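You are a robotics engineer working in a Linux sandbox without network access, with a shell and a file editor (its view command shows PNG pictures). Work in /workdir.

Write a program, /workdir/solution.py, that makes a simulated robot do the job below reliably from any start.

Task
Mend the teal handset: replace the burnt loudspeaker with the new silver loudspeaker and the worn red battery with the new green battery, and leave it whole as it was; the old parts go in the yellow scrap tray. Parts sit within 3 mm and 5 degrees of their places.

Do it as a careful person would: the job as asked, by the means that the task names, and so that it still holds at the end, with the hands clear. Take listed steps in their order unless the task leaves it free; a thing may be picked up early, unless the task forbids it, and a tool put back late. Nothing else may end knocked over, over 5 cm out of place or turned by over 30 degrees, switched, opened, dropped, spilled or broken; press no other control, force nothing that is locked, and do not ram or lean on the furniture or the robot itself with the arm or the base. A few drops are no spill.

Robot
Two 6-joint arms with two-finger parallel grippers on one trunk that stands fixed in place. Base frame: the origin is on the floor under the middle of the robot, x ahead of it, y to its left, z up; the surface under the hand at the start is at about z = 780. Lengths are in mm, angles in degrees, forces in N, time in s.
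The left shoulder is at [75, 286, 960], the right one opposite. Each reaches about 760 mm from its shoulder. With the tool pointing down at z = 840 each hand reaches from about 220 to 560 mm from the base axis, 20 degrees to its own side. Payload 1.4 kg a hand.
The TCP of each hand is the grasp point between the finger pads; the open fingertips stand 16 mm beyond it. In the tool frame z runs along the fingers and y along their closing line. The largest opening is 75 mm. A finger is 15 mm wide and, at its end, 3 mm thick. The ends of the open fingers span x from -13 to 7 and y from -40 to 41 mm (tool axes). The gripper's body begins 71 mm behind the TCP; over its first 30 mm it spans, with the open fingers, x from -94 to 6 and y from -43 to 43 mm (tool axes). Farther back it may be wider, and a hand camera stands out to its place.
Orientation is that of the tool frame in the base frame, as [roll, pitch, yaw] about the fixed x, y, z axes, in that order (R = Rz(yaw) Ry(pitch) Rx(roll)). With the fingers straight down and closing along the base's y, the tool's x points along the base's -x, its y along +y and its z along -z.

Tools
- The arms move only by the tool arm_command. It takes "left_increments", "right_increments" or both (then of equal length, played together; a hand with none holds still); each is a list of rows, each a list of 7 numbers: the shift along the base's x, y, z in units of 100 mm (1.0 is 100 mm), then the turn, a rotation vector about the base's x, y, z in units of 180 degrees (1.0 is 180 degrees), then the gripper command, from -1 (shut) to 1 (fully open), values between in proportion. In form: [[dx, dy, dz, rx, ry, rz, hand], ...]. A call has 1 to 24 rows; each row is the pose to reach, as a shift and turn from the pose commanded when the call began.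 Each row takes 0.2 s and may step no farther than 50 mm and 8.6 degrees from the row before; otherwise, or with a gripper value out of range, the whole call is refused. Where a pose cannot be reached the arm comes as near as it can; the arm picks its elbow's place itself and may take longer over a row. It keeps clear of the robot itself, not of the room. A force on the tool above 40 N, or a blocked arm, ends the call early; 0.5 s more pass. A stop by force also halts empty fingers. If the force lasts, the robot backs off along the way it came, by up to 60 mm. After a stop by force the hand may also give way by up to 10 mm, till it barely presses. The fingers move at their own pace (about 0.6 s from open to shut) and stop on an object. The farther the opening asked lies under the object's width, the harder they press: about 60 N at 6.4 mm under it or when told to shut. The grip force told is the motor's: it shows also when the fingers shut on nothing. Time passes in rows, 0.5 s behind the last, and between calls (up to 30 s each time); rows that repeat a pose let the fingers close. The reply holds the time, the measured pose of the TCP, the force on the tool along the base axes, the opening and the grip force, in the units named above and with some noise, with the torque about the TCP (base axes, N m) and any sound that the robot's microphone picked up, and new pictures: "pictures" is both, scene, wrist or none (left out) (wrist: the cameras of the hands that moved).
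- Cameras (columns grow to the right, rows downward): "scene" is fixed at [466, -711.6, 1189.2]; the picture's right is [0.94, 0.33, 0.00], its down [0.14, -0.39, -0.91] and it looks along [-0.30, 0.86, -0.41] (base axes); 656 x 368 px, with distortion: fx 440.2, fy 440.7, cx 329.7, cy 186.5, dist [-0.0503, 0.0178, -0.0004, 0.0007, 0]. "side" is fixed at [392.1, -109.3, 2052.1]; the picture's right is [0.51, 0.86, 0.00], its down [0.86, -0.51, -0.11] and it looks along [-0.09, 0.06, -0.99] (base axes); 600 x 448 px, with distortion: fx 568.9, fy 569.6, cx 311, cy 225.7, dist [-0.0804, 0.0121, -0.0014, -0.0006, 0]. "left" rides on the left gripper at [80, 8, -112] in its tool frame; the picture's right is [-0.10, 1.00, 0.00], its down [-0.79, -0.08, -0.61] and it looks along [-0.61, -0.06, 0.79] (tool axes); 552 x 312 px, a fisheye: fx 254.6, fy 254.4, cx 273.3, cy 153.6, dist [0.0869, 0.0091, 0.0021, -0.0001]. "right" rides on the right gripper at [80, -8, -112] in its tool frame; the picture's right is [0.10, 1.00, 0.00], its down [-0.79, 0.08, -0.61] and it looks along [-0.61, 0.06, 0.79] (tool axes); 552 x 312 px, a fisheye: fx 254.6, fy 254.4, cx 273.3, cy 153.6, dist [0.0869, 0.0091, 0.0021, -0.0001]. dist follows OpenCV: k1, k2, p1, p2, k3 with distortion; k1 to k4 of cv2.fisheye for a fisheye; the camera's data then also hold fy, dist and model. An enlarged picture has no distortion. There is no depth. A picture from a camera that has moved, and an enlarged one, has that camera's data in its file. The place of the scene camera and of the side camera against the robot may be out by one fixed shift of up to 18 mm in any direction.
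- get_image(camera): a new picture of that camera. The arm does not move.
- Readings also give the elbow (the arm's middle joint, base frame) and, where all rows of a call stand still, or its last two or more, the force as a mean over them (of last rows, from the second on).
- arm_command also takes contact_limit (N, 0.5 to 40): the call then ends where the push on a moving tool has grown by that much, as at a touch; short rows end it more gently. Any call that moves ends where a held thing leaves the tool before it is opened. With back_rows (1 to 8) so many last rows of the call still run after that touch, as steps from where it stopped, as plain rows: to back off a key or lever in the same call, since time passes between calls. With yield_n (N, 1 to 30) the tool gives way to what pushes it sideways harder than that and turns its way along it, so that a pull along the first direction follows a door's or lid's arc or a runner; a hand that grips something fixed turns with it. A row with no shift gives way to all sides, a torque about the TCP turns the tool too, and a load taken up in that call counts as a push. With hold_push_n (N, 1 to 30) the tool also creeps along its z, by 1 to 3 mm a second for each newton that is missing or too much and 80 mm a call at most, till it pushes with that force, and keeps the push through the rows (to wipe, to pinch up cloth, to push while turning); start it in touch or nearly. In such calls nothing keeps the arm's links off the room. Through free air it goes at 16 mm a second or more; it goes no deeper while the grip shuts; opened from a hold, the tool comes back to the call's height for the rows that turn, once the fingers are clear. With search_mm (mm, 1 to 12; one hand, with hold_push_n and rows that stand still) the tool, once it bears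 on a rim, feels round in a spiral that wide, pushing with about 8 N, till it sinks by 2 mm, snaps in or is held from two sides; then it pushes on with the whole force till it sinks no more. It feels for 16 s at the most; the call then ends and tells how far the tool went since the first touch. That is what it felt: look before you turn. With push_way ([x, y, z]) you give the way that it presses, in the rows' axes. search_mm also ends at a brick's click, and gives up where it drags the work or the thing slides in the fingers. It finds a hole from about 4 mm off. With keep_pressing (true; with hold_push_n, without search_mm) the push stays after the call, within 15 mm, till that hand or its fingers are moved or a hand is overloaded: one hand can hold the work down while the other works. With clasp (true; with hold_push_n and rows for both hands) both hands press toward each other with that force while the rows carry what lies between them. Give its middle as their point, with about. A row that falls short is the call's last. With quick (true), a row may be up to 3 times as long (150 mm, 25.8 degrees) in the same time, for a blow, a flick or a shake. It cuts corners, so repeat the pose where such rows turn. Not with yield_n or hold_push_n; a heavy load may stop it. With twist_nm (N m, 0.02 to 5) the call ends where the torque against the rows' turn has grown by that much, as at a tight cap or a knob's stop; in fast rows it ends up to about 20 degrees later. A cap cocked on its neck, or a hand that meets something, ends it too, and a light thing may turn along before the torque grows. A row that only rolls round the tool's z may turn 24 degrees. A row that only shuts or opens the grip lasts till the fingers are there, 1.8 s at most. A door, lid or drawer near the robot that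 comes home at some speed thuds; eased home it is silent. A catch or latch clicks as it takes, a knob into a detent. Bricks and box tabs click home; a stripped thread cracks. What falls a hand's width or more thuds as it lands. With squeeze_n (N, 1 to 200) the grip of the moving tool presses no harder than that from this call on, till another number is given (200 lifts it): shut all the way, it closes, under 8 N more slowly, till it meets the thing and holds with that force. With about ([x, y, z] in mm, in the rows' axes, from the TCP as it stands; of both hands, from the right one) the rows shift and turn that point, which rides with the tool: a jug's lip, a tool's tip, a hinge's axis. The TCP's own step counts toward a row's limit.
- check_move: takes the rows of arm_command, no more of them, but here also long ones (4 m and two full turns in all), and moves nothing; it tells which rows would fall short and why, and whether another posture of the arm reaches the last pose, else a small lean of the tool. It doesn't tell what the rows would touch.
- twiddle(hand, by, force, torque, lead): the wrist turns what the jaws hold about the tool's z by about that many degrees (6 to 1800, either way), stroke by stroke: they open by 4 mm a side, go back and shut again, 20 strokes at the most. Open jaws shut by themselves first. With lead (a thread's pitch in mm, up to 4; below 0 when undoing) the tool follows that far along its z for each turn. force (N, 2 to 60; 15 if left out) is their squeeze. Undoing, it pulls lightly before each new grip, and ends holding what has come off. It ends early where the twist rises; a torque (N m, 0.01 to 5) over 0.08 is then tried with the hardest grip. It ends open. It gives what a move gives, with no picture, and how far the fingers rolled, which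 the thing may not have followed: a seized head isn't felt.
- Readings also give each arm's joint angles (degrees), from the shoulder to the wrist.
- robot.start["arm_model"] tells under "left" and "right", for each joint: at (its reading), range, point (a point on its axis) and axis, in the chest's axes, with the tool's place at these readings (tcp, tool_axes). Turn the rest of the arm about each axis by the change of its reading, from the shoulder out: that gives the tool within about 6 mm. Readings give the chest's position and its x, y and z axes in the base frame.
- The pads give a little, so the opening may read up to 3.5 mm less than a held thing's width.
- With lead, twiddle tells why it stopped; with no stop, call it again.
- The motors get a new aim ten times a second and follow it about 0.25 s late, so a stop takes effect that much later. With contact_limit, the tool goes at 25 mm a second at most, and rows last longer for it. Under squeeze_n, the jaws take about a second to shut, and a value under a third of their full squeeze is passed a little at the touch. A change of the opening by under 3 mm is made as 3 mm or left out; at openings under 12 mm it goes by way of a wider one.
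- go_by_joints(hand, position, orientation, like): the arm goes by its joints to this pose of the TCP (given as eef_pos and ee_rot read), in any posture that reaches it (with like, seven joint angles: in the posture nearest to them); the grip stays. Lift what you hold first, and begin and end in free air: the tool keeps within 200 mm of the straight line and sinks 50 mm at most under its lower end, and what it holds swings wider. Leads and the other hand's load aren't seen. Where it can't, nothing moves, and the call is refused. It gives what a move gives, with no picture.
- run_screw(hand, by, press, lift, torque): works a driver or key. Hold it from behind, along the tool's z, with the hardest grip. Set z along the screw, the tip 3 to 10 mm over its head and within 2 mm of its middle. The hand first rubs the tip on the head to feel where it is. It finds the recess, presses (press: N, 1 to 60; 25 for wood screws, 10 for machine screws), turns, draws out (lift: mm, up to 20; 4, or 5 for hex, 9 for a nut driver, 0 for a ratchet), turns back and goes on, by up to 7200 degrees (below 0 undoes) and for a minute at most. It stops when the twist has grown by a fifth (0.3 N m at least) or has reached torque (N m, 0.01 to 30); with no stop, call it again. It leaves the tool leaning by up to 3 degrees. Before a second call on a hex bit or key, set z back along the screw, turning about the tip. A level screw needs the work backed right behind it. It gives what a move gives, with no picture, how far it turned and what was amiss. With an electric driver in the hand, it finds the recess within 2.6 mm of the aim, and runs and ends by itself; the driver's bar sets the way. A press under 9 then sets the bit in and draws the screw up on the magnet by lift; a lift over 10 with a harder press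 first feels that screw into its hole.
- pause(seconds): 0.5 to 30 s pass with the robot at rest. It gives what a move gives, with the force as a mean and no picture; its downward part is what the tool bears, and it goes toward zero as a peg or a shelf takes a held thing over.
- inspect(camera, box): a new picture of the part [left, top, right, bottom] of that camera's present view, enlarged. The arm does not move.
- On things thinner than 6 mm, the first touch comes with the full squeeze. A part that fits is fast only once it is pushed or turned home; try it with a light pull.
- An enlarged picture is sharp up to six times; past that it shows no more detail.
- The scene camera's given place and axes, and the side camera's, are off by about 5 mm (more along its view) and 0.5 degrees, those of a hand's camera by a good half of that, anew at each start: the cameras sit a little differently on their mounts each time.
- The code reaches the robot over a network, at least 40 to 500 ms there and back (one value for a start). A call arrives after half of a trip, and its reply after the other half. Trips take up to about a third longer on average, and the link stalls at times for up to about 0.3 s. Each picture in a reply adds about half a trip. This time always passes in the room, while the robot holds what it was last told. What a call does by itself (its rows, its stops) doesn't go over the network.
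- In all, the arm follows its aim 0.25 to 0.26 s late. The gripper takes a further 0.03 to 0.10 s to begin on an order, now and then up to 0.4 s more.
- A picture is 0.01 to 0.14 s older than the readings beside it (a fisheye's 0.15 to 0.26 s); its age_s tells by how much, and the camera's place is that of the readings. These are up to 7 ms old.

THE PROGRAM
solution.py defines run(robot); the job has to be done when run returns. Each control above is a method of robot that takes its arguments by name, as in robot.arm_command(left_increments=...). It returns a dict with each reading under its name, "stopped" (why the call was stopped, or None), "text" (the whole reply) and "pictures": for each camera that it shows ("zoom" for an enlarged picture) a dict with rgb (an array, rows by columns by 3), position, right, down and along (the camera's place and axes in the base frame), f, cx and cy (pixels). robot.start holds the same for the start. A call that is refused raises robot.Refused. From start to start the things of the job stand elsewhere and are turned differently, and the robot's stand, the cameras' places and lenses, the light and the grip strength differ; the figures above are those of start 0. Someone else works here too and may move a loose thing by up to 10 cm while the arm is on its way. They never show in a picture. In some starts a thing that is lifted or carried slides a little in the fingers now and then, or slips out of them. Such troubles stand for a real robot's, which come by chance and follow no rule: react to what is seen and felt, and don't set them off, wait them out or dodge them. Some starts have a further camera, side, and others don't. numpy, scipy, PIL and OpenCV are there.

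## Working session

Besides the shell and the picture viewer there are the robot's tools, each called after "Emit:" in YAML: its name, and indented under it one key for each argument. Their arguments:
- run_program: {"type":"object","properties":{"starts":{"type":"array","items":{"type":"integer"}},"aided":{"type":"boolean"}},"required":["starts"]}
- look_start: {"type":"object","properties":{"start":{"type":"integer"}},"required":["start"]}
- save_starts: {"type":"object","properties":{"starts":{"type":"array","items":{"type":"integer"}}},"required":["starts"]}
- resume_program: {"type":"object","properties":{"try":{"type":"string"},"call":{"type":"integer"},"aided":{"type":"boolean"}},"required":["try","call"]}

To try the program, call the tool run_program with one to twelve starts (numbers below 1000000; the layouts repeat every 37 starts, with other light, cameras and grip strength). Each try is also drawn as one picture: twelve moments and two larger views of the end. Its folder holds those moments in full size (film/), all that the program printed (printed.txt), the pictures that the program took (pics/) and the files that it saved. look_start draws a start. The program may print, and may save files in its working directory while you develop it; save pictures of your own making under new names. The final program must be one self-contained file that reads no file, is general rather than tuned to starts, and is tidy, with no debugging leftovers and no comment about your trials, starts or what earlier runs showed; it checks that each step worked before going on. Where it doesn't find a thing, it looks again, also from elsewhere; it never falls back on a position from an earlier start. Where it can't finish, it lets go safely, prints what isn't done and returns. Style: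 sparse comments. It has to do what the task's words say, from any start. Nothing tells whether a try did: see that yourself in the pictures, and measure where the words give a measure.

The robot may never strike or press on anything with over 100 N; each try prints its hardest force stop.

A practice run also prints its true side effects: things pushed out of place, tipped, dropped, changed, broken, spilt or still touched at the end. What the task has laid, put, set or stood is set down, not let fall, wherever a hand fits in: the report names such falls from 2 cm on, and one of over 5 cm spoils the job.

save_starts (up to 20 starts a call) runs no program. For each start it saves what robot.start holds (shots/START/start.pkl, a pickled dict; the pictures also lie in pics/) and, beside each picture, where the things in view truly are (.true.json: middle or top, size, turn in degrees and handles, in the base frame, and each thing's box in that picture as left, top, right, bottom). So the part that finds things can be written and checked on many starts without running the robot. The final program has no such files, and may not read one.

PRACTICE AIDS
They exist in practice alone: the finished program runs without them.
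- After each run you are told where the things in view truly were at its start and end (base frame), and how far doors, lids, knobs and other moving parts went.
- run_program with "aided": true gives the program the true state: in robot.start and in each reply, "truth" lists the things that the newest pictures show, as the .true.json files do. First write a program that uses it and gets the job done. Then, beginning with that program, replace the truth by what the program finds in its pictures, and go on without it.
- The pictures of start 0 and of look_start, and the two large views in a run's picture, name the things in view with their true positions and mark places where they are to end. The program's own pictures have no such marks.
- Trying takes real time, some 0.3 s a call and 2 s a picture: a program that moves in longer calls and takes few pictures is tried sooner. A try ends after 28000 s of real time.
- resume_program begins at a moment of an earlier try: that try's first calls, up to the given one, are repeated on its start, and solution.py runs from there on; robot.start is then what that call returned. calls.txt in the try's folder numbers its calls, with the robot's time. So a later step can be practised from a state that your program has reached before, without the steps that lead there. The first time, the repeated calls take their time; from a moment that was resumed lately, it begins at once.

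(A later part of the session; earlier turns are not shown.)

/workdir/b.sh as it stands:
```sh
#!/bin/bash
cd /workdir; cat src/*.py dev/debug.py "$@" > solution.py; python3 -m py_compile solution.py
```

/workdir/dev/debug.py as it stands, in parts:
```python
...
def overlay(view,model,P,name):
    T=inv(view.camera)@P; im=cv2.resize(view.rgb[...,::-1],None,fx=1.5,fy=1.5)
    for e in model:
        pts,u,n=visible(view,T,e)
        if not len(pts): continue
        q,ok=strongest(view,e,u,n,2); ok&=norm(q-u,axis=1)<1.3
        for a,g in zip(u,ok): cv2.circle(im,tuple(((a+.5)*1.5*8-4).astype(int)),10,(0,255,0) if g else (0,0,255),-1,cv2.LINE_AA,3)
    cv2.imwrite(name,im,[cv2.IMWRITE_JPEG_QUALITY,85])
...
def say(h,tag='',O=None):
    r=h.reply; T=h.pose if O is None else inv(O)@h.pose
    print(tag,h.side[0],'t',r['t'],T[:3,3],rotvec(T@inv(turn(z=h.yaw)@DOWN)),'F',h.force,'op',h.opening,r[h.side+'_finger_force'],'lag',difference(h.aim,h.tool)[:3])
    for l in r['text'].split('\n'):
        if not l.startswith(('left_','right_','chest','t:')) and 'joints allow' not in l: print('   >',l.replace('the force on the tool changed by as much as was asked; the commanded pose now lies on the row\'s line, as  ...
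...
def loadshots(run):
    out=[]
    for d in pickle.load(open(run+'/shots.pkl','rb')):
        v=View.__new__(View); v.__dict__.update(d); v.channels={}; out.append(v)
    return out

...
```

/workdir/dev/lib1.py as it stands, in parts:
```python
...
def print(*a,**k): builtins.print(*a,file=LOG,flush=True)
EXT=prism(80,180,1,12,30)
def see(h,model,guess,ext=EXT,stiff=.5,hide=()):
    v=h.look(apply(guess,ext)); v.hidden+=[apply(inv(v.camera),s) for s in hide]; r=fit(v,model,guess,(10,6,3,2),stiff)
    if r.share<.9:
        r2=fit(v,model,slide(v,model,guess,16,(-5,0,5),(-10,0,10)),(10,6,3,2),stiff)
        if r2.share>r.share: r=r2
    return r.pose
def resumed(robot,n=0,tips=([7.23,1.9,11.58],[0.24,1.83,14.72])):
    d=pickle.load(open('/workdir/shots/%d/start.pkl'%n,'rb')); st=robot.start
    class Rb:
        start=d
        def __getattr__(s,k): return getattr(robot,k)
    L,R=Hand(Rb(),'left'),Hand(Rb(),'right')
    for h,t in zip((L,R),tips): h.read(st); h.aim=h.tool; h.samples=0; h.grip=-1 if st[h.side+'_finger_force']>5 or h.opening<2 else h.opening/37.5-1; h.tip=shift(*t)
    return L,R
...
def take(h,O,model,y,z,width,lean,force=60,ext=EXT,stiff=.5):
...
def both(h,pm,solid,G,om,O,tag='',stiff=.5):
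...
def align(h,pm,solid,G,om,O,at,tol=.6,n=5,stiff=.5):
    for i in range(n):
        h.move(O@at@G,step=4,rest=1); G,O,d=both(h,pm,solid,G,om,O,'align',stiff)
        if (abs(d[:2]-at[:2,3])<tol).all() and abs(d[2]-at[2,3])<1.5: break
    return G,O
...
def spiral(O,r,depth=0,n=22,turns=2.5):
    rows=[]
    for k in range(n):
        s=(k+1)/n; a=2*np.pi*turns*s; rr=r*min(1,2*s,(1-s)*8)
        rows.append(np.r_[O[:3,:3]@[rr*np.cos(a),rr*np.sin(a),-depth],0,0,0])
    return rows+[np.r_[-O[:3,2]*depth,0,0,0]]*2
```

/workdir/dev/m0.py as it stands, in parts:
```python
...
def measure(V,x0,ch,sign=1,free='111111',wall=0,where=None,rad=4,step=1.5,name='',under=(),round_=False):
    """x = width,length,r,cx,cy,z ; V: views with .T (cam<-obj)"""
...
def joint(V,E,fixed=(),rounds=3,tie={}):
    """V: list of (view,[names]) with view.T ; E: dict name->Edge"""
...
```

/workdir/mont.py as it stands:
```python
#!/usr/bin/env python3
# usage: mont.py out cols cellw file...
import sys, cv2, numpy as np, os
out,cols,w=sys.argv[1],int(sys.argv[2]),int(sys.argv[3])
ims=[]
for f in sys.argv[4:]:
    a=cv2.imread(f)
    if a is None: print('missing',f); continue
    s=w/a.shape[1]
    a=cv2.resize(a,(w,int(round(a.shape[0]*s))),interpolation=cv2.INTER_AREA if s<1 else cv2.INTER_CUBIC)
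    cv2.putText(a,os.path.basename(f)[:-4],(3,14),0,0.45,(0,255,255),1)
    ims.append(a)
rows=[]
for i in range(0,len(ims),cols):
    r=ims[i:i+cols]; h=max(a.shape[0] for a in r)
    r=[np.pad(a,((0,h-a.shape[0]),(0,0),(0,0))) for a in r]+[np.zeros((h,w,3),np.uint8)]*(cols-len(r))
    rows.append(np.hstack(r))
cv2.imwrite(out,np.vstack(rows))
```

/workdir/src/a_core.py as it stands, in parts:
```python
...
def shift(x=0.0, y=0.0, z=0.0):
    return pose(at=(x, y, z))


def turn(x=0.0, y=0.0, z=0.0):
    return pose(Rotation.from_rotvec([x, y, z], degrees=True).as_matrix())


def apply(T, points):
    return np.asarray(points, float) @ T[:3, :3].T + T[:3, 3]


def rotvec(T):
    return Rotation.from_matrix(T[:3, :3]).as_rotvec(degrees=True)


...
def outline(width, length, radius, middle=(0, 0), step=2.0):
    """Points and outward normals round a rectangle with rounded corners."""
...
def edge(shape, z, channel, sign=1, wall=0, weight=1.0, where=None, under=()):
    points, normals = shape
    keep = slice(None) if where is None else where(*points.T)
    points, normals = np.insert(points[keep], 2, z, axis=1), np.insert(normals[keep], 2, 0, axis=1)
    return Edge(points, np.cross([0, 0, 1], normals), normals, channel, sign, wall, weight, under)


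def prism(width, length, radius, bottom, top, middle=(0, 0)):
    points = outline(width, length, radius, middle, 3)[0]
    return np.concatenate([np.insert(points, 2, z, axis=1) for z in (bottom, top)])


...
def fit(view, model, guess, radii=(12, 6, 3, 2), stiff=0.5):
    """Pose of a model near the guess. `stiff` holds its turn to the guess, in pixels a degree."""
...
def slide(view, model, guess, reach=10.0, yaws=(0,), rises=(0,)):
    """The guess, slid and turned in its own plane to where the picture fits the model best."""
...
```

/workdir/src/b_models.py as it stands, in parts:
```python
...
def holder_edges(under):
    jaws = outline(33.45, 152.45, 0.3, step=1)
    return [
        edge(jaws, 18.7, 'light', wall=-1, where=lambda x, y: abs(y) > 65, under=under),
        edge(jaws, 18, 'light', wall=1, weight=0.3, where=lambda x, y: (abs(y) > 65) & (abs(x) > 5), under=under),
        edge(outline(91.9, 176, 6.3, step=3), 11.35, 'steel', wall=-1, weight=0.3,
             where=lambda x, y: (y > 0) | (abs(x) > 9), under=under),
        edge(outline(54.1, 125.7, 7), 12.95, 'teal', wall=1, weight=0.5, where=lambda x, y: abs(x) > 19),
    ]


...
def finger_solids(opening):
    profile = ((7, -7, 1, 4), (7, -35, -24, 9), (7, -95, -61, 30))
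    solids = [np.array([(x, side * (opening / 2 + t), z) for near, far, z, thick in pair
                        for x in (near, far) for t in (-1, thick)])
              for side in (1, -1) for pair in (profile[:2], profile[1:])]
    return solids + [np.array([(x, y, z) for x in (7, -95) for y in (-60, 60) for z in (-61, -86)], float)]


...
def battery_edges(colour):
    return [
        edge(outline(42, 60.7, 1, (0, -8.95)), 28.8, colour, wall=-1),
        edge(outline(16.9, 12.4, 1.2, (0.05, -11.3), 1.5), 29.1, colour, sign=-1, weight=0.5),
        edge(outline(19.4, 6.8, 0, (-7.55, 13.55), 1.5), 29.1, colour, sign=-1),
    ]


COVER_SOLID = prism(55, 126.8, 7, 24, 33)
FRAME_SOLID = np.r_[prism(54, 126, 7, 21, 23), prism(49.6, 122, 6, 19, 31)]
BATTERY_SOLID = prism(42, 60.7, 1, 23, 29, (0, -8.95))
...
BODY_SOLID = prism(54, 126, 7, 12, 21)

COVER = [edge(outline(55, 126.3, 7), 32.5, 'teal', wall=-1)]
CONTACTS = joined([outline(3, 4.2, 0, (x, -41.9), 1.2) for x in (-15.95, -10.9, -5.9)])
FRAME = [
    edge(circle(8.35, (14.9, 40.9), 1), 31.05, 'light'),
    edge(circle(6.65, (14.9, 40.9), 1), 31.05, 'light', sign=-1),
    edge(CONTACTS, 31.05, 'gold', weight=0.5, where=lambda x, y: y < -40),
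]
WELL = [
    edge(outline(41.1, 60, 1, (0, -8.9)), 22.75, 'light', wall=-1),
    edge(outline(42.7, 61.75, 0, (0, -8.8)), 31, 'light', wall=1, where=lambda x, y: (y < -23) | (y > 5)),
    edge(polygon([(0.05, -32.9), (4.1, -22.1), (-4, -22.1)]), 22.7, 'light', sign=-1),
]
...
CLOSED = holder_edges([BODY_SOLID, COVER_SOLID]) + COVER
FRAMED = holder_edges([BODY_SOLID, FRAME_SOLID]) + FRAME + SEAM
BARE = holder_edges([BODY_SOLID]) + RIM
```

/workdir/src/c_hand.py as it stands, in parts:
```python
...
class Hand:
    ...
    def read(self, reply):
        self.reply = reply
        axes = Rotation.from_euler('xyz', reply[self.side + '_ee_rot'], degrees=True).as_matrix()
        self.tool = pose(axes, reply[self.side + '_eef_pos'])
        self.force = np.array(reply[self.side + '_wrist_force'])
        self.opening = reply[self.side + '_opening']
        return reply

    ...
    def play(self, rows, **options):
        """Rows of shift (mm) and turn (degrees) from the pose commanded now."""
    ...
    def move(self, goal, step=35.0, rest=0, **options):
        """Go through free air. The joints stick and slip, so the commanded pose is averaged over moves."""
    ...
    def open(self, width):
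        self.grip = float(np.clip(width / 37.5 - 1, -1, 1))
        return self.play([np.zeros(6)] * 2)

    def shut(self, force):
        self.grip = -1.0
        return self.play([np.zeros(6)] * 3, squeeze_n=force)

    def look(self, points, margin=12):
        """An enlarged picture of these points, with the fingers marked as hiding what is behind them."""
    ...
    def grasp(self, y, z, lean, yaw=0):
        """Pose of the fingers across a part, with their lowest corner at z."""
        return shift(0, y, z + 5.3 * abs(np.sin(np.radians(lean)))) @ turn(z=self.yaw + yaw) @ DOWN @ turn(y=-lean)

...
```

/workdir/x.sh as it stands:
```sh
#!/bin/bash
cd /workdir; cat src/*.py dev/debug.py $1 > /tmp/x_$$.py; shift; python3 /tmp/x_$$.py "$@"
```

```bash
cd /workdir && cat > /tmp/q5.py <<'E'
import os; os.chdir('/tmp'); VERB[0]=0; c=FRAME_SOLID.mean(0)
for v in loadshots('/workdir/runs/027_start0'):
    if v.n in (8,9,21,23,25,27):
        v.hidden=v.hidden[:-1]; old=v.fits[0][2],v.fits[-1][2]; D=inv(old[1])@old[0]; print('old',apply(D,c)-c,len(v.fits))
        a=fit(v,FRAME+WELL,old[0],(8,5,3,2)); overlay(v,FRAME+WELL,a.pose,'a%02d.jpg'%v.n); v.hidden+=[apply(inv(v.camera)@a.pose,FRAME_SOLID)]
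        b=fit(v,BARE,old[1],(8,5,3,2));D=inv(b.pose)@a.pose; overlay(v,BARE,b.pose,'b%02d.jpg'%v.n)
        print(v.n,'%.2f %d  %.2f %d'%(a.share,a.count,b.share,b.count),apply(D,c)-c,rotvec(D),'dP',apply(inv(old[0])@a.pose,c)-c,'dO',apply(inv(old[1])@b.pose,c)-c)
        im=cv2.imread('b%02d.jpg'%v.n)[:330,150:650]; cv2.imwrite('c%02d.jpg'%v.n,im)
E
./x.sh /tmp/q5.py; python3 mont.py pics/m1.png 3 660 /tmp/c[0-9][0-9].jpg
```

```text
old [-0.16 -1.24  4.23] 2
8 0.96 180  1.00 83 [-0.45 -2.5   2.93] [-0.19  0.14 -0.09] dP [-0.17 -1.15 -1.33] dO [ 0.1   0.11 -0.03]
old [0.3  1.24 2.54] 2
9 0.96 178  1.00 76 [ 0.18 -0.03  1.19] [-0.17 -0.29 -0.04] dP [-0.17 -1.15 -1.33] dO [-0.03  0.12  0.03]
old [-0.2  -0.79  2.48] 2
21 0.94 175  1.00 77 [-0.28 -0.48  1.12] [ 0.09 -0.14 -0.07] dP [-0.17 -1.13 -1.33] dO [-0.08 -1.43  0.02]
old [ 0.66 -1.97  3.52] 2
23 0.98 176  1.00 100 [ 0.37 -3.25  2.14] [-0.33  0.06 -0.23] dP [-0.16 -1.13 -1.34] dO [0.11 0.14 0.03]
old [ 0.56 -2.06  2.25] 2
25 0.98 173  0.99 100 [ 0.3  -3.34  0.89] [-0.83 -0.09  0.11] dP [-0.16 -1.11 -1.34] dO [0.1  0.15 0.02]
old [-0.02 -1.18  4.06] 2
27 0.97 175  1.00 75 [-0.12 -0.58  2.69] [0.06 0.08 0.29] dP [-0.16 -1.12 -1.35] dO [-0.06 -1.72  0.01]
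```

View /workdir/pics/m1.png

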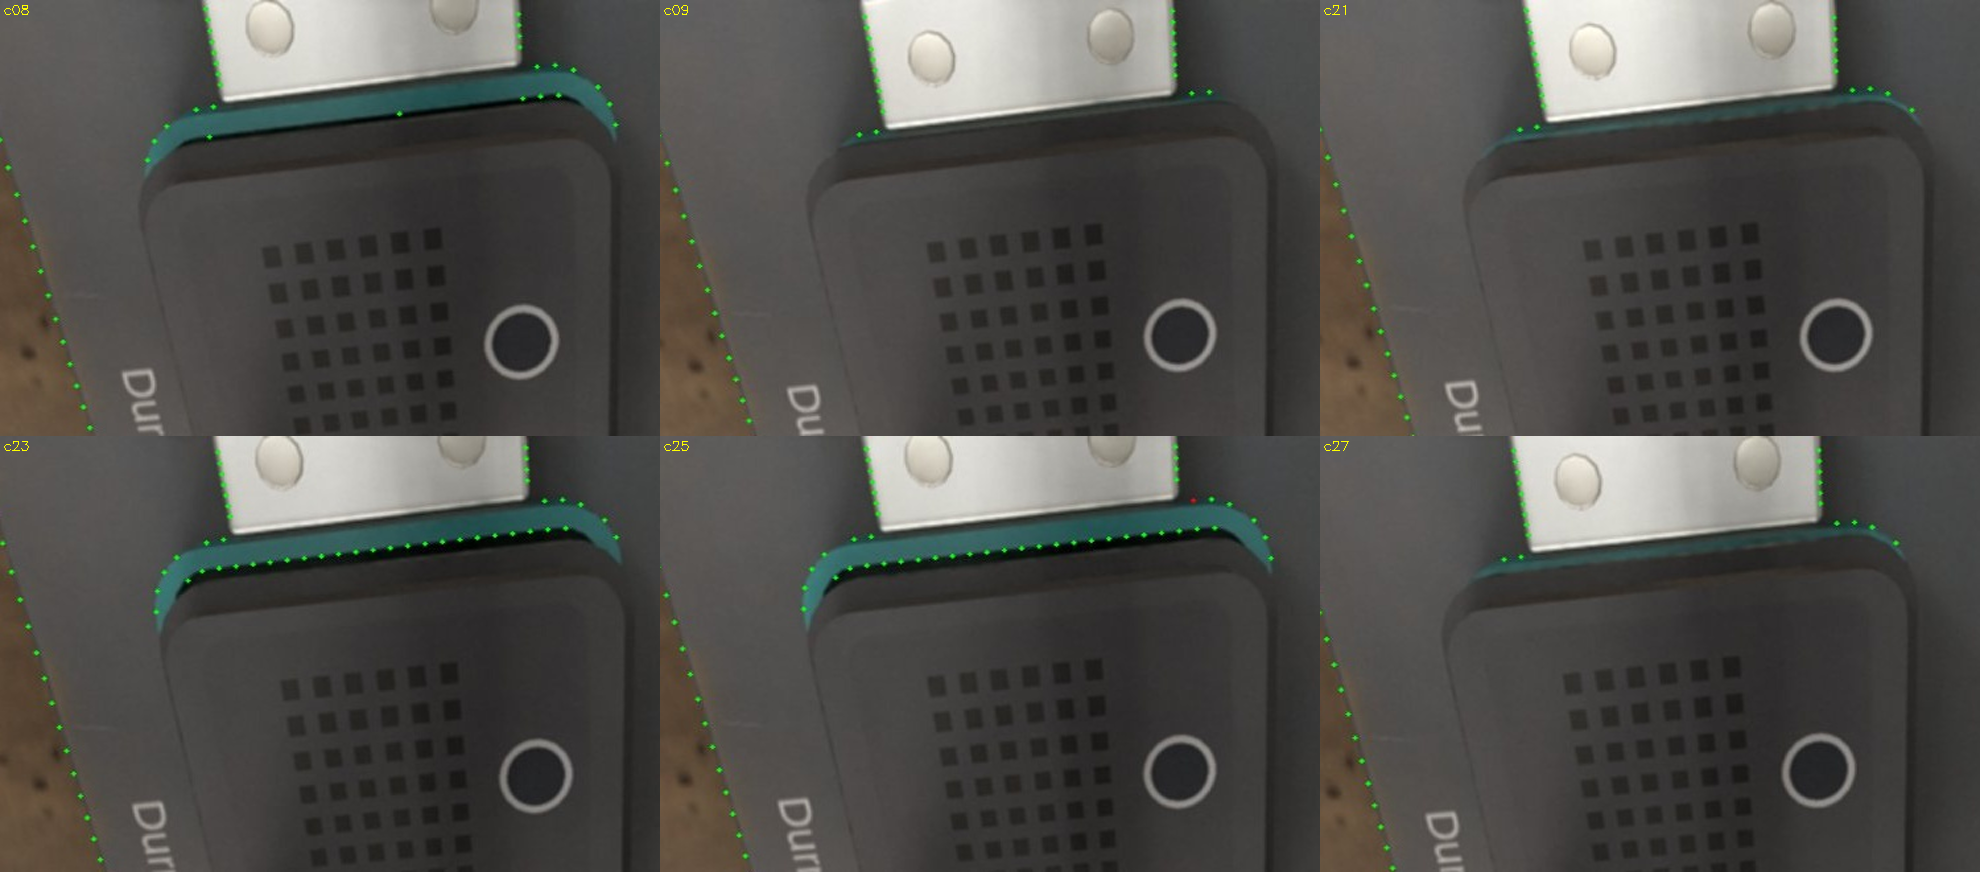

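```bash
cd /workdir && cat > /tmp/q6.py <<'E'
exec(open('/workdir/dev/m0.py').read())
import os; os.chdir('/tmp'); VERB[0]=0
V=[]
for v in loadshots('/workdir/runs/029_start0'):
    if hasattr(v,'tag'): v.T=inv(v.camera)@fit(v,CLOSED,v.fits[-1][2],(3,2)).pose; V.append(v)
a=measure(V,(40,128,.1,0,0,18.7),'light',sign=-1,free='010000',wall=1,where=lambda x,y:(abs(x)<15)&(y>0),name='inner',rad=3)
a=measure(V,(40,128,.1,0,0,18.7),'light',sign=-1,free='010000',wall=1,where=lambda x,y:(abs(x)<15)&(y<0),name='inner',rad=3)
V=[]
for v in loadshots('/workdir/runs/024_start0')[2:8]:
    v.T=inv(v.camera)@fit(v,BARE,v.fits[-1][2],(3,2)).pose; V.append(v)
a=measure(V,(40,128,.1,0,0,18.7),'light',sign=-1,free='010000',wall=1,where=lambda x,y:(abs(x)<15)&(y>0),name='inner',rad=3)
E
./x.sh /tmp/q6.py; tail -4 runs/027_start0/calls.txt
cat >> dev/lib1.py <<'E'
def state(h,pm,om,O,solid,tag):
    v=h.look(apply(O,EXT)); r=fit(v,om+pm,slide(v,om+pm,O,8,(0,),(-5,0,5)),(8,5,3,2)); P=fit(v,pm,r.pose,(8,5,3,2)); v.hidden.append(apply(inv(v.camera)@P.pose,solid))
    Q=fit(v,om,r.pose,(8,5,3,2)); D=inv(Q.pose)@P.pose; c=solid.mean(0); print('== state',tag,'%.2f %.2f'%(P.share,Q.share),apply(D,c)-c,rotvec(D)); return Q.pose
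def press(h,O,y,z,lean=0,top=36):
    h.grip=-1; h.move(O@h.grasp(y,z+15,lean)); h.move(O@h.grasp(y,z+2,lean),step=5); n=0
    for i in range(14):
        r=h.play([np.r_[-O[:3,2]*k,0,0,0] for k in (1.5,3,3,3)]); say(h,'press',O); n+=1
        if 'heard' in r['text'] or r['stopped'] or h.force[2]>top: break
    h.move(O@h.grasp(y,z+15,lean),step=5)
E
cat > dev/e18.py <<'E'
def go(robot):
    L,R=resumed(robot); VERB[0]=0
    L.play([[0,0,-k,0,0,0] for k in (2,4,4)]); L.open(64); L.move(shift(0,8,25)@L.pose)
    O=shift(362,2,784)@turn(2,1.7,.5); S=lambda t:state(L,FRAME+WELL,BARE,O,FRAME_SOLID,t)
    O=S('loose')
    for y,z in ((0,22.8+1),(45,32),(-50,32)):
        L.move(O@L.grasp(12,55,0)); L.shut(60); press(L,O,y,z); L.grip=1; L.move(O@L.grasp(15,55,0),rest=3); O=S('pressed %d'%y)
E
./b.sh dev/lib1.py dev/e18.py
```

```text
inner light 1 [ 40.   127.61   0.1    0.     0.    18.7 ] n 14 med 0.02
inner light 1 [ 40.  128.    0.1   0.    0.   18.7] n 6 med 0.0
inner light 1 [ 40.   127.42   0.1    0.     0.    18.7 ] n 132 med 0.1
162 196.8 s inspect
163 202.3 s arm_command
164 202.4 s inspect
165 203.9 s arm_command
```

Emit:
resume_program:
  try: "027_start0"
  call: 165

```text
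start 0: the program ran to its end; ended at 283 s after 59 calls; force stops 0; side effects: none; picture: runs/030_start0/film.png
truly, at the start (base frame, mm): silver loudspeaker middle [360.0, -188.0, 797.0], turned -60.0 degrees; green battery middle [389.0, -238.0, 797.0], turned -60.0 degrees; teal handset middle [360.0, 0.0, 797.0], turned -90.0 degrees; inner frame middle [360.0, 0.0, 805.0], turned -90.0 degrees; teal cover middle [360.0, 0.0, 809.0], turned -90.0 degrees; yellow scrap tray top [355.0, 190.0, 784.0], turned -90.0 degrees; steel phone holder middle [360.0, 0.0, 789.0], turned -90.0 degrees; spares block middle [373.0, -222.0, 787.0], turned -60.0 degrees; yellow scrap tray middle [355.0, 190.0, 790.0], turned -90.0 degrees; speaker board middle [475.0, 0.0, 781.0], turned -90.0 degrees; soldering iron middle [515.0, 126.0, 811.0], turned 0.0 degrees; iron rest middle [515.0, 135.0, 800.0], turned -90.0 degrees; brass wool middle [625.0, 100.0, 794.0]; brass wool pot middle [625.0, 100.0, 795.0], turned -90.0 degrees; yellow cloth middle [661.0, -234.0, 783.0], its own corners [[580.0, -162.0, 787.0], [590.0, -309.0, 783.0], [737.0, -304.0, 784.0], [724.0, -161.0, 783.0]], 100% lying open; spare battery middle [672.0, -75.0, 782.0], turned 94.0 degrees
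truly, at the end (base frame, mm): silver loudspeaker middle [360.0, -188.0, 797.0], turned -60.0 degrees; green battery middle [389.0, -238.0, 797.0], turned -60.0 degrees; teal handset middle [360.0, -1.0, 797.0], turned -90.0 degrees; inner frame middle [360.0, -1.0, 805.0], turned -90.0 degrees; teal cover middle [353.0, 340.0, 784.0], turned -90.0 degrees; burnt loudspeaker middle [360.0, 42.0, 800.0], turned -90.0 degrees; worn red battery middle [355.0, 173.0, 787.0], turned -90.0 degrees; yellow scrap tray top [355.0, 190.0, 784.0], turned -90.0 degrees; steel phone holder middle [360.0, -1.0, 789.0], turned -90.0 degrees; speaker board middle [475.0, 0.0, 781.0], turned -90.0 degrees; yellow scrap tray middle [355.0, 190.0, 790.0], turned -90.0 degrees; soldering iron middle [515.0, 126.0, 811.0], turned 0.0 degrees; iron rest middle [515.0, 135.0, 800.0], turned -90.0 degrees; spares block middle [373.0, -222.0, 787.0], turned -60.0 degrees; brass wool middle [625.0, 100.0, 794.0]; brass wool pot middle [625.0, 100.0, 795.0], turned -90.0 degrees
```

```bash
cd /workdir && R=$(ls -d runs/* | tail -1); echo $R; cat $R/log.txt | cut -c1-150
```

```text
runs/030_start0
== state loose 0.99 1.00 [-0.19 -0.45  1.16] [ 0.   -0.27 -0.33]
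press l t 213.4 [ 0.11 -0.96 23.57] [-0.08  0.19  0.06] F [-2.1  3.  -0.1] op 0.0 44.5 lag [-0.03 -0.85  0.33]
press l t 214.8 [ 0.53 -0.71 22.86] [-0.18  0.19  0.16] F [-0.6  1.5  1.3] op 0.0 44.5 lag [ 0.47 -0.64  2.63]
press l t 216.2 [ 0.57 -0.41 22.37] [-0.08  0.09  0.16] F [-0.4 -0.7  7.2] op 0.0 44.5 lag [ 0.58 -0.44  5.12]
press l t 217.6 [ 0.95  0.32 21.99] [ 0.12 -0.21  0.17] F [ 0.7 -2.  11.3] op 0.0 44.4 lag [0.99 0.16 7.72]
press l t 219.1 [ 1.33  0.98 21.09] [ 0.12 -0.41  0.17] F [ 1.2 -3.8 15.3] op 0.0 44.9 lag [1.39 0.77 9.82]
press l t 220.5 [ 1.29  1.21 20.61] [ 0.32 -0.51  0.07] F [-0.2 -1.3 17.4] op 0.0 45.3 lag [ 1.4   0.87 12.31]
press l t 221.9 [ 1.13  1.61 20.  ] [ 0.42 -0.61  0.07] F [ 0.4 -3.5 23.1] op 0.0 44.7 lag [ 1.31  1.17 14.71]
press l t 223.3 [ 0.2   2.94 18.57] [ 0.72 -0.61  0.08] F [-0.8 -3.3 25.1] op 0.0 45.6 lag [ 0.41  2.37 16.31]
press l t 224.8 [ 0.04  3.26 18.08] [ 0.92 -0.71  0.09] F [-0.8 -3.  27.2] op 0.0 44.8 lag [ 0.32  2.58 18.8 ]
press l t 226.2 [-0.4   3.31 15.77] [ 1.02 -0.61  0.09] F [-1.6 -3.7 29.7] op 0.0 44.9 lag [-0.07  2.58 19.5 ]
   > heard: snap
== state pressed 0 0.98 1.00 [-0.15  0.   -0.07] [-0.13 -0.26 -0.32]
press l t 236.4 [-0.29 46.3  32.95] [-0.25  0.15  0.07] F [-0.4  0.1  1.1] op 0.0 45.9 lag [-0.1   0.95  1.39]
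press l t 237.8 [-0.72 45.5  29.38] [-0.14 -0.06 -0.13] F [ 1.3 -1.8  2.4] op 0.0 45.9 lag [-0.61  0.15  0.79]
press l t 239.2 [-0.39 45.79 28.79] [-0.04 -0.16 -0.03] F [ 1.2 -2.   6.7] op 0.0 45.8 lag [-0.21  0.35  3.18]
press l t 240.7 [-0.29 46.13 28.13] [ 0.26 -0.46 -0.12] F [ 0.6 -1.5 11.2] op 0.0 45.8 lag [-0.11  0.55  5.48]
press l t 242.1 [-0.04 46.86 27.75] [ 0.45 -0.66 -0.01] F [-0.1 -2.9 16.7] op 0.0 45.9 lag [0.19 1.15 8.08]
press l t 243.5 [-0.08 47.03 26.94] [ 0.46 -0.76 -0.11] F [ 0.1 -4.3 22.3] op 0.0 46.1 lag [ 0.19  1.25 10.27]
press l t 244.9 [-1.04 47.64 25.92] [ 0.66 -0.76 -0.11] F [-1.1 -2.9 23.6] op 0.0 46.1 lag [-0.71  1.74 12.27]
press l t 246.4 [-1.44 48.36 25.  ] [ 0.86 -0.56 -0.1 ] F [-2.2 -1.2 26.5] op 0.0 45.6 lag [-1.02  2.34 14.37]
press l t 247.8 [-1.9  48.96 23.2 ] [ 1.16 -0.46 -0.09] F [-2.2 -3.5 29.4] op 0.0 45.6 lag [-1.42  2.84 15.56]
press l t 249.2 [-2.65 49.61 21.35] [ 1.16 -0.36 -0.09] F [-2.4 -3.7 30.2] op 0.0 46.3 lag [-2.12  3.44 16.76]
press l t 250.6 [-2.62 50.   20.55] [ 1.26 -0.36 -0.09] F [-1.  -4.7 36.5] op 0.0 45.8 lag [-2.02  3.74 18.96]
== state pressed 45 0.98 1.00 [-0.15 -0.01 -0.06] [-0.1  -0.2  -0.33]
press l t 261.0 [  0.51 -50.04  34.09] [-0.15  0.19 -0.15] F [ 3.2 -3.5  6.2] op 0.0 43.7 lag [ 0.49 -0.04  2.7 ]
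press l t 262.4 [  0.18 -50.35  33.31] [-0.05 -0.01 -0.15] F [ 2.8 -4.8 10.6] op 0.0 43.8 lag [ 0.19 -0.44  4.89]
press l t 263.9 [  0.24 -49.9   32.78] [-0.25 -0.21 -0.15] F [ 1.5 -2.9 11.7] op 0.0 44.7 lag [ 0.29 -0.04  7.39]
press l t 265.3 [  0.25 -49.9   32.39] [-0.15 -0.21 -0.15] F [-2.9  1.2 13.4] op 0.0 44.0 lag [ 0.39 -0.14  9.99]
press l t 266.7 [  0.03 -49.37  31.7 ] [ 0.05 -0.5  -0.04] F [ 0.8 -3.8 18.9] op 0.0 44.2 lag [ 0.19  0.26 12.28]
press l t 268.1 [ -0.02 -49.29  31.2 ] [ 0.05 -0.61 -0.14] F [ 0.7 -2.9 21.9] op 0.0 44.1 lag [ 0.19  0.26 14.78]
press l t 269.6 [ -0.58 -48.38  30.17] [ 0.25 -0.61 -0.14] F [-0.7 -2.3 23.5] op 0.0 44.4 lag [-0.31  1.05 16.78]
press l t 271.0 [ -0.93 -47.58  29.06] [ 0.45 -0.61 -0.13] F [-1.4 -2.2 25.7] op 0.0 44.5 lag [-0.61  1.75 18.67]
press l t 272.4 [ -0.98 -47.41  27.95] [ 0.45 -0.71 -0.13] F [-0.1 -3.2 29.1] op 0.0 43.9 lag [-0.6   1.85 20.57]
press l t 273.8 [ -1.49 -46.87  25.04] [ 0.65 -0.61 -0.13] F [-1.3 -3.  29.9] op 0.0 44.2 lag [-1.1   2.35 20.67]
press l t 275.2 [ -1.45 -46.39  23.74] [ 0.75 -0.61 -0.12] F [-1.4 -2.3 31.1] op 0.0 43.9 lag [-1.    2.75 22.36]
press l t 276.7 [ -1.41 -46.18  23.35] [ 0.85 -0.71 -0.12] F [-2.7 -2.  34.8] op 0.0 44.7 lag [-0.9   2.85 24.96]
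press l t 278.1 [ -1.56 -46.    22.94] [ 0.85 -0.91 -0.12] F [-1.4 -5.5 38.6] op 0.0 44.1 lag [-1.    2.95 27.56]
== state pressed -50 0.98 0.99 [-0.18  0.   -0.1 ] [-0.02 -0.28 -0.36]
```

```bash
cd /workdir && python3 - <<'E'
s=open('src/b_models.py').read()
s=s.replace("""        edge(outline(91.9""","""        edge(outline(40, 127.45, 0, step=1.5), 18.7, 'light', sign=-1, wall=1, where=lambda x, y: abs(x) < 15, under=under),
        edge(outline(91.9""")
s=s.replace("COVER = [edge(outline(55, 126.3, 7), 32.5, 'teal', wall=-1)]","COVER = [edge(outline(55.05, 126.4, 7), 32.3, 'teal', wall=-1), edge(outline(55.1, 126.6, 7), 24.2, 'teal', wall=1)]")
s=s.replace("12.95, 'teal'","12.7, 'teal'")
open('src/b_models.py','w').write(s)
E
cat > /tmp/q6.py <<'E'
exec(open('/workdir/dev/m0.py').read())
import os; os.chdir('/tmp'); VERB[0]=0
V=[]
for v in loadshots('/workdir/runs/022_start0'):
    if v.tag=='cover':
        v.hidden=[apply(inv(v.camera)@v.pose,s) for s in finger_solids(v.opening+4)]
        g=shift(357,350,780-24); r=fit(v,COVER,slide(v,COVER,g,20,(-4,0,4),(-10,0,10)),(10,6,3,2),.1); print(r.share,r.count); v.T=inv(v.camera)@r.pose; V.append((v,['top','bot']))
H=holder_edges([BODY_SOLID,COVER_SOLID])
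E=dict(jaw=H[0],jawi=H[2],plate=H[3],top=COVER[0],bot=COVER[1])
for v in loadshots('/workdir/runs/029_start0'):
    if hasattr(v,'tag'): v.T=inv(v.camera)@v.fits[-1][2]; V.append((v,list(E)))
par=joint(V,E,fixed=['jaw'])
for i in range(4): overlay(V[i][0],COVER,V[i][0].camera@V[i][0].T,'/tmp/o%02d.jpg'%i)
E
./x.sh /tmp/q6.py; tail -2 runs/030_start0/calls.txt
cat > dev/e19.py <<'E'
BEXT=prism(60,80,1,23,29,(0,-9))
def go(robot):
    L,R=resumed(robot); VERB[0]=1; L.grip=1
    O=shift(362,2,784)@turn(2,1.7,.5); OM=FRAMED+WELL; O=see(L,OM,O)
    M=battery_edges('red'); P=shift(-5,182,-19)@O
    L.move(P@L.grasp(-9,90,0)); P=see(L,M,P,BEXT,2)
    P=take(L,P,M,-9,25,52,0,ext=BEXT,stiff=2); G=inv(P)@L.pose
    L.move(shift(z=50)@L.pose); L.move(O@shift(z=30)@G)
    B=lambda t: both(L,M,BATTERY_SOLID,G,OM,O,t)
    G,O,d=B('high')
    L.move(O@shift(z=15)@G,step=8); G,O,d=B('mid'); VERB[0]=0
    for off in ((0,0),(1,0),(0,1.5),(-1.5,-1.5),(2,2)):
        print('-----',off)
        G,O=align(L,M,BATTERY_SOLID,G,OM,O,shift(*off,10.5),.7,2)
        L.move(O@shift(*off,4)@G,step=1.5,rest=2); G,O2,d=B('down')
        if d[2]>6.5: L.play(spiral(O,3.5)); G,O2,d=B('spiral')
        if d[2]<6.5: L.play([np.r_[-O[:3,2]*k,0,0,0] for k in (1.5,3,4.5,6,7,7,7)]); say(L,'in'); G,O2,d=B('in'); L.play([np.r_[O[:3,2]*k*2,0,0,0] for k in range(1,4)])
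        L.play([np.r_[O[:3,2]*k*2,0,0,0] for k in range(1,5)]); say(L,'up')
E
./b.sh dev/lib1.py dev/e19.py
```

```text
0.14942528735632185 26
0.15517241379310345 27
0.020833333333333332 3
0.14942528735632185 26
jaw      dW,dL,dx,dy,dz [-0.  0.  0. -0. -0.] n 366 med 0.07 >1px 0.00
plate    dW,dL,dx,dy,dz [-0.06  0.02  0.06 -0.   -0.02] n 791 med 0.19 >1px 0.02
top      dW,dL,dx,dy,dz [-0.01  0.03  0.08  0.06 -0.07] n 1062 med 0.13 >1px 0.00
bot      dW,dL,dx,dy,dz [ 0.48 -0.54 -0.36  0.06  0.21] n 230 med 0.10 >1px 0.07
223 282.5 s arm_command
224 282.6 s inspect
```

Emit:
resume_program:
  try: "030_start0"
  call: 224

```text
start 0: the program ran to its end; ended at 352 s after 69 calls; force stops 1, the hardest at 44 N; side effects: none; picture: runs/031_start0/film.png
truly, at the start (base frame, mm): silver loudspeaker middle [360.0, -188.0, 797.0], turned -60.0 degrees; green battery middle [389.0, -238.0, 797.0], turned -60.0 degrees; teal handset middle [360.0, 0.0, 797.0], turned -90.0 degrees; inner frame middle [360.0, 0.0, 805.0], turned -90.0 degrees; teal cover middle [360.0, 0.0, 809.0], turned -90.0 degrees; yellow scrap tray top [355.0, 190.0, 784.0], turned -90.0 degrees; steel phone holder middle [360.0, 0.0, 789.0], turned -90.0 degrees; spares block middle [373.0, -222.0, 787.0], turned -60.0 degrees; yellow scrap tray middle [355.0, 190.0, 790.0], turned -90.0 degrees; speaker board middle [475.0, 0.0, 781.0], turned -90.0 degrees; soldering iron middle [515.0, 126.0, 811.0], turned 0.0 degrees; iron rest middle [515.0, 135.0, 800.0], turned -90.0 degrees; brass wool middle [625.0, 100.0, 794.0]; brass wool pot middle [625.0, 100.0, 795.0], turned -90.0 degrees; yellow cloth middle [661.0, -234.0, 783.0], its own corners [[580.0,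 -162.0, 787.0], [590.0, -309.0, 783.0], [737.0, -304.0, 784.0], [724.0, -161.0, 783.0]], 100% lying open; spare battery middle [672.0, -75.0, 782.0], turned 94.0 degrees
truly, at the end (base frame, mm): silver loudspeaker middle [360.0, -188.0, 797.0], turned -60.0 degrees; green battery middle [389.0, -238.0, 797.0], turned -60.0 degrees; teal handset middle [360.0, -1.0, 797.0], turned -90.0 degrees; inner frame middle [360.0, -1.0, 805.0], turned -90.0 degrees; teal cover middle [353.0, 340.0, 784.0], turned -90.0 degrees; worn red battery middle [375.0, 197.0, 787.0], turned -92.0 degrees; yellow scrap tray top [355.0, 190.0, 784.0], turned -90.0 degrees; steel phone holder middle [360.0, -1.0, 789.0], turned -90.0 degrees; speaker board middle [475.0, 0.0, 781.0], turned -90.0 degrees; yellow scrap tray middle [355.0, 190.0, 790.0], turned -90.0 degrees; spares block middle [373.0, -222.0, 787.0], turned -60.0 degrees; iron rest middle [515.0, 135.0, 800.0], turned -90.0 degrees; soldering iron middle [515.0, 126.0, 811.0], turned 0.0 degrees; brass wool middle [625.0, 100.0, 794.0]; brass wool pot middle [625.0, 100.0, 795.0], turned -90.0 degrees; new speaker middle [675.0, -15.0, 782.0], turned -90.0 degrees
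```

```bash
cd /workdir && R=$(ls -d runs/* | tail -1); echo $R; cat $R/log.txt | cut -c1-150; python3 mont.py pics/m1.png 4 480 $(ls $R/f0*.jpg | tail -8)
```

```text
runs/031_start0
   fit 001 v0 [] 0.40 146 moved [-0.7   0.07  0.12] [-0.03 -0.21 -0.03]
   fit 002 v0 [] 0.92 337 moved [0.21 0.11 0.19] [-0.05  0.17 -0.13]
   fit 003 v1 [] 0.43 66 moved [-1.98  0.05  0.2 ] [-0.08  0.04 -0.01]
   fit 004 v1 [] 0.96 148 moved [-0.2  -0.19 -0.55] [-0.44 -0.12 -0.06]
   fit 005 v2 [] 0.17 26 moved [  0.33  -6.61 -10.77] [0.01 0.01 0.09]
   fit 006 v2 [] 0.96 148 moved [ 0.   -0.55 -0.89] [-0.12  0.02  0.3 ]
   fit 007 v3 [] 0.10 15 moved [ 1.3   0.48 -0.29] [ 0.    0.   -0.02]
   fit 008 v3 [] 0.92 133 moved [1.03 2.7  8.84] [-0.16  0.04  3.32]
over l t 287.3 [-17.97 -25.62  38.21] [ 0.06 -0.01  1.48] F [-2.8  1.4 -0.3] op 52.0 0.1 lag [-0.11  0.2   0.77]
   fit 009 v4 [] 0.91 124 moved [ 1.38  1.64 -0.46] [0.24 0.18 0.21]
down l t 289.9 [-10.09 -16.04  30.43] [-1.65  1.49  0.29] F [-6.2 -6.1 19.7] op 51.5 0.0 lag [0. 0. 0.]
   fit 010 v5 [] 0.39 52 moved [-1.1  -2.85 -3.74] [ 0.14  0.1  -0.01]
   fit 011 v5 [] 0.90 123 moved [1.33 2.57 6.34] [0.34 0.44 0.05]
down l t 292.0 [ -9.85 -16.07  30.51] [-1.9   1.95  0.22] F [ -8.5 -10.4  30.1] op 51.1 0.0 lag [0. 0. 0.]
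   fit 012 v6 [] 0.50 69 moved [1.01 2.73 3.77] [-0.07 -0.01 -0.22]
   fit 013 v6 [] 0.89 122 moved [0.19 1.75 3.81] [-0.32 -0.08 -0.18]
down l t 293.4 [-10.19 -16.01  30.97] [-1.97  1.83  0.28] F [-3.  -3.  15.7] op 51.8 0.0 lag [0. 0. 0.]
   > stops so far: 1, the hardest at 44 N
   > stopped in row 3 (left hand): the force on the tool passed its limit at 44 N (the readings are from after the stop); the commanded pose is now th
shut l t 295.3 [ -4.74 -14.3   30.26] [-1.26  0.73  0.24] F [-0.7 -2.2 12.4] op 0.0 43.3 lag [ 5.2  1.5 -1. ]
   > stops so far: 1, the hardest at 44 N
   fit 014 v7 [] 0.01 1 moved [-0.58 -0.    0.01] [ 0. -0.  0.]
   fit 015 v7 [] 0.99 161 moved [0.53 1.25 0.69] [-0.08  0.08  0.29]
== rel high [ 1.1  -0.61 28.13] [-0.12 -0.17 -0.22] F [-2.9  3.9 -0.1]
   fit 016 v8 [] 0.00 0 moved [0. 0. 0.] [ 0. -0.  0.]
   fit 017 v8 [] 0.99 153 moved [ 0.71 -0.14 -0.22] [-0.04 -0.01  0.09]
== rel mid [-0.17  0.16 16.29] [-0.09 -0.16 -0.01] F [-0.4 -0.3  0. ]
----- (0, 0)
== rel align [-0.14  0.32 11.61] [-0.11 -0.17  0.  ] F [-1.1 -0.1  1.3]
== rel down [1.49 0.62 5.36] [-0.07 -0.31 -0.25] F [-0.6 -0.2  0.2]
in l t 305.2 [359.05   1.76 812.81] [0.48 2.5  1.11] F [-1.1 -0.1  0. ] op 0.0 44.3 lag [-0.41  1.18  0.34]
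   > stops so far: 1, the hardest at 44 N
== rel in [ 0.63  2.13 -2.57] [-0.08 -0.24 -0.03] F [-1.1 -0.1  0. ]
up l t 308.1 [360.03   0.98 824.22] [0.57 2.61 1.11] F [ 0.   0.  -1.7] op 0.0 43.8 lag [ 0.11  0.83 -2.24]
   > stops so far: 1, the hardest at 44 N
----- (1, 0)
== rel align [2.03 0.56 9.06] [-0.14 -0.24 -0.12] F [-1.5  1.1 -0.1]
== rel align [ 2.42 -0.29 11.18] [-0.05  0.2  -0.02] F [ 2.3 -1.8  0.7]
== rel down [0.98 1.87 4.26] [ 0.22  0.27 -0.  ] F [-1.4  1.6  0.3]
in l t 314.8 [356.62   0.82 813.04] [0.77 3.01 1.32] F [ 0.7 -0.1  0.5] op 0.0 44.9 lag [-0.81  0.58  0.16]
   > stops so far: 1, the hardest at 44 N
== rel in [ 0.55  2.68 -2.83] [0.16 0.23 0.02] F [ 0.7 -0.1  0.5]
up l t 317.6 [357.52   0.54 824.55] [0.87 3.01 1.32] F [-0.3  0.4  0.1] op 0.0 44.2 lag [-0.39  0.73 -2.33]
   > stops so far: 1, the hardest at 44 N
----- (0, 1.5)
== rel align [1.84 2.06 9.03] [ 0.12  0.16 -0.18] F [ 1.6 -0.2 -0.8]
== rel align [1.8  2.71 9.09] [0.18 0.27 0.06] F [ 1.1  0.7 -1.5]
== rel down [-1.05  1.76  3.62] [-0.03 -0.1  -0.06] F [ 2.2 -1.5 -1.2]
in l t 324.3 [353.01   0.37 814.21] [0.47 2.41 1.61] F [-0.1 -0.2  1.7] op 0.0 44.0 lag [-0.1   0.22  0.76]
   > stops so far: 1, the hardest at 44 N
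== rel in [-0.66  1.82 -1.75] [-0.25 -0.34 -0.07] F [-0.1 -0.2  1.7]
up l t 327.2 [353.71  -0.83 826.11] [0.47 2.41 1.61] F [ 2.  -0.3 -0.2] op 0.0 44.4 lag [ 0.08 -0.55 -1.32]
   > stops so far: 1, the hardest at 44 N
----- (-1.5, -1.5)
== rel align [-0.42 -2.54 11.86] [-0.35 -0.25  0.07] F [-2.2  2.9 -0.5]
== rel align [-2.72 -0.67  9.72] [0.04 0.08 0.08] F [ 1.8 -1.9 -0.4]
== rel down [-2.73 -1.24  5.47] [ 0.02  0.01 -0.12] F [0.3 0.1 1.2]
in l t 333.9 [351.48  -2.69 814.63] [0.67 2.61 1.52] F [0.5 0.3 1. ] op 0.0 44.6 lag [-0.23 -0.3   0.88]
   > stops so far: 1, the hardest at 44 N
== rel in [-2.55 -1.13 -1.32] [-0.55  0.19 -0.06] F [0.5 0.3 1. ]
up l t 336.7 [352.17  -3.37 825.45] [0.76 2.61 1.62] F [ 0.6  0.  -1.9] op 0.0 44.1 lag [ 0.01 -0.58 -2.3 ]
   > stops so far: 1, the hardest at 44 N
----- (2, 2)
== rel align [-0.41  0.17 10.04] [ 0.11  0.1  -0.18] F [ 0.9 -2.   0.1]
== rel align [ 1.68  1.81 10.21] [-0.03 -0.12 -0.28] F [ 0.5 -0.4 -0.1]
== rel down [1.67 2.42 6.59] [ 0.05 -0.14 -0.04] F [-0.5 -0.1  0.2]
== rel spiral [4.07 4.86 4.79] [0.53 0.06 0.75] F [-1.1  0.8 -0.6]
in l t 349.3 [357.67   3.34 813.75] [0.75 2.71 2.22] F [ 0.7 -0.4  0.1] op 0.0 44.5 lag [ 0.63  1.3  -0.31]
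   > stops so far: 1, the hardest at 44 N
== rel in [ 3.81  5.66 -3.19] [0.5  0.19 0.69] F [ 0.7 -0.4  0.1]
up l t 352.1 [358.87   1.94 827.05] [0.75 2.71 2.22] F [-2.7  3.2  0. ] op 0.0 44.2 lag [ 1.32  0.33 -0.99]
   > stops so far: 1, the hardest at 44 N
```

```bash
cd /workdir && python3 mont.py pics/m1.png 4 450 runs/031_start0/f00[46].jpg runs/031_start0/f00[89].jpg
```

```text
(no output)
```

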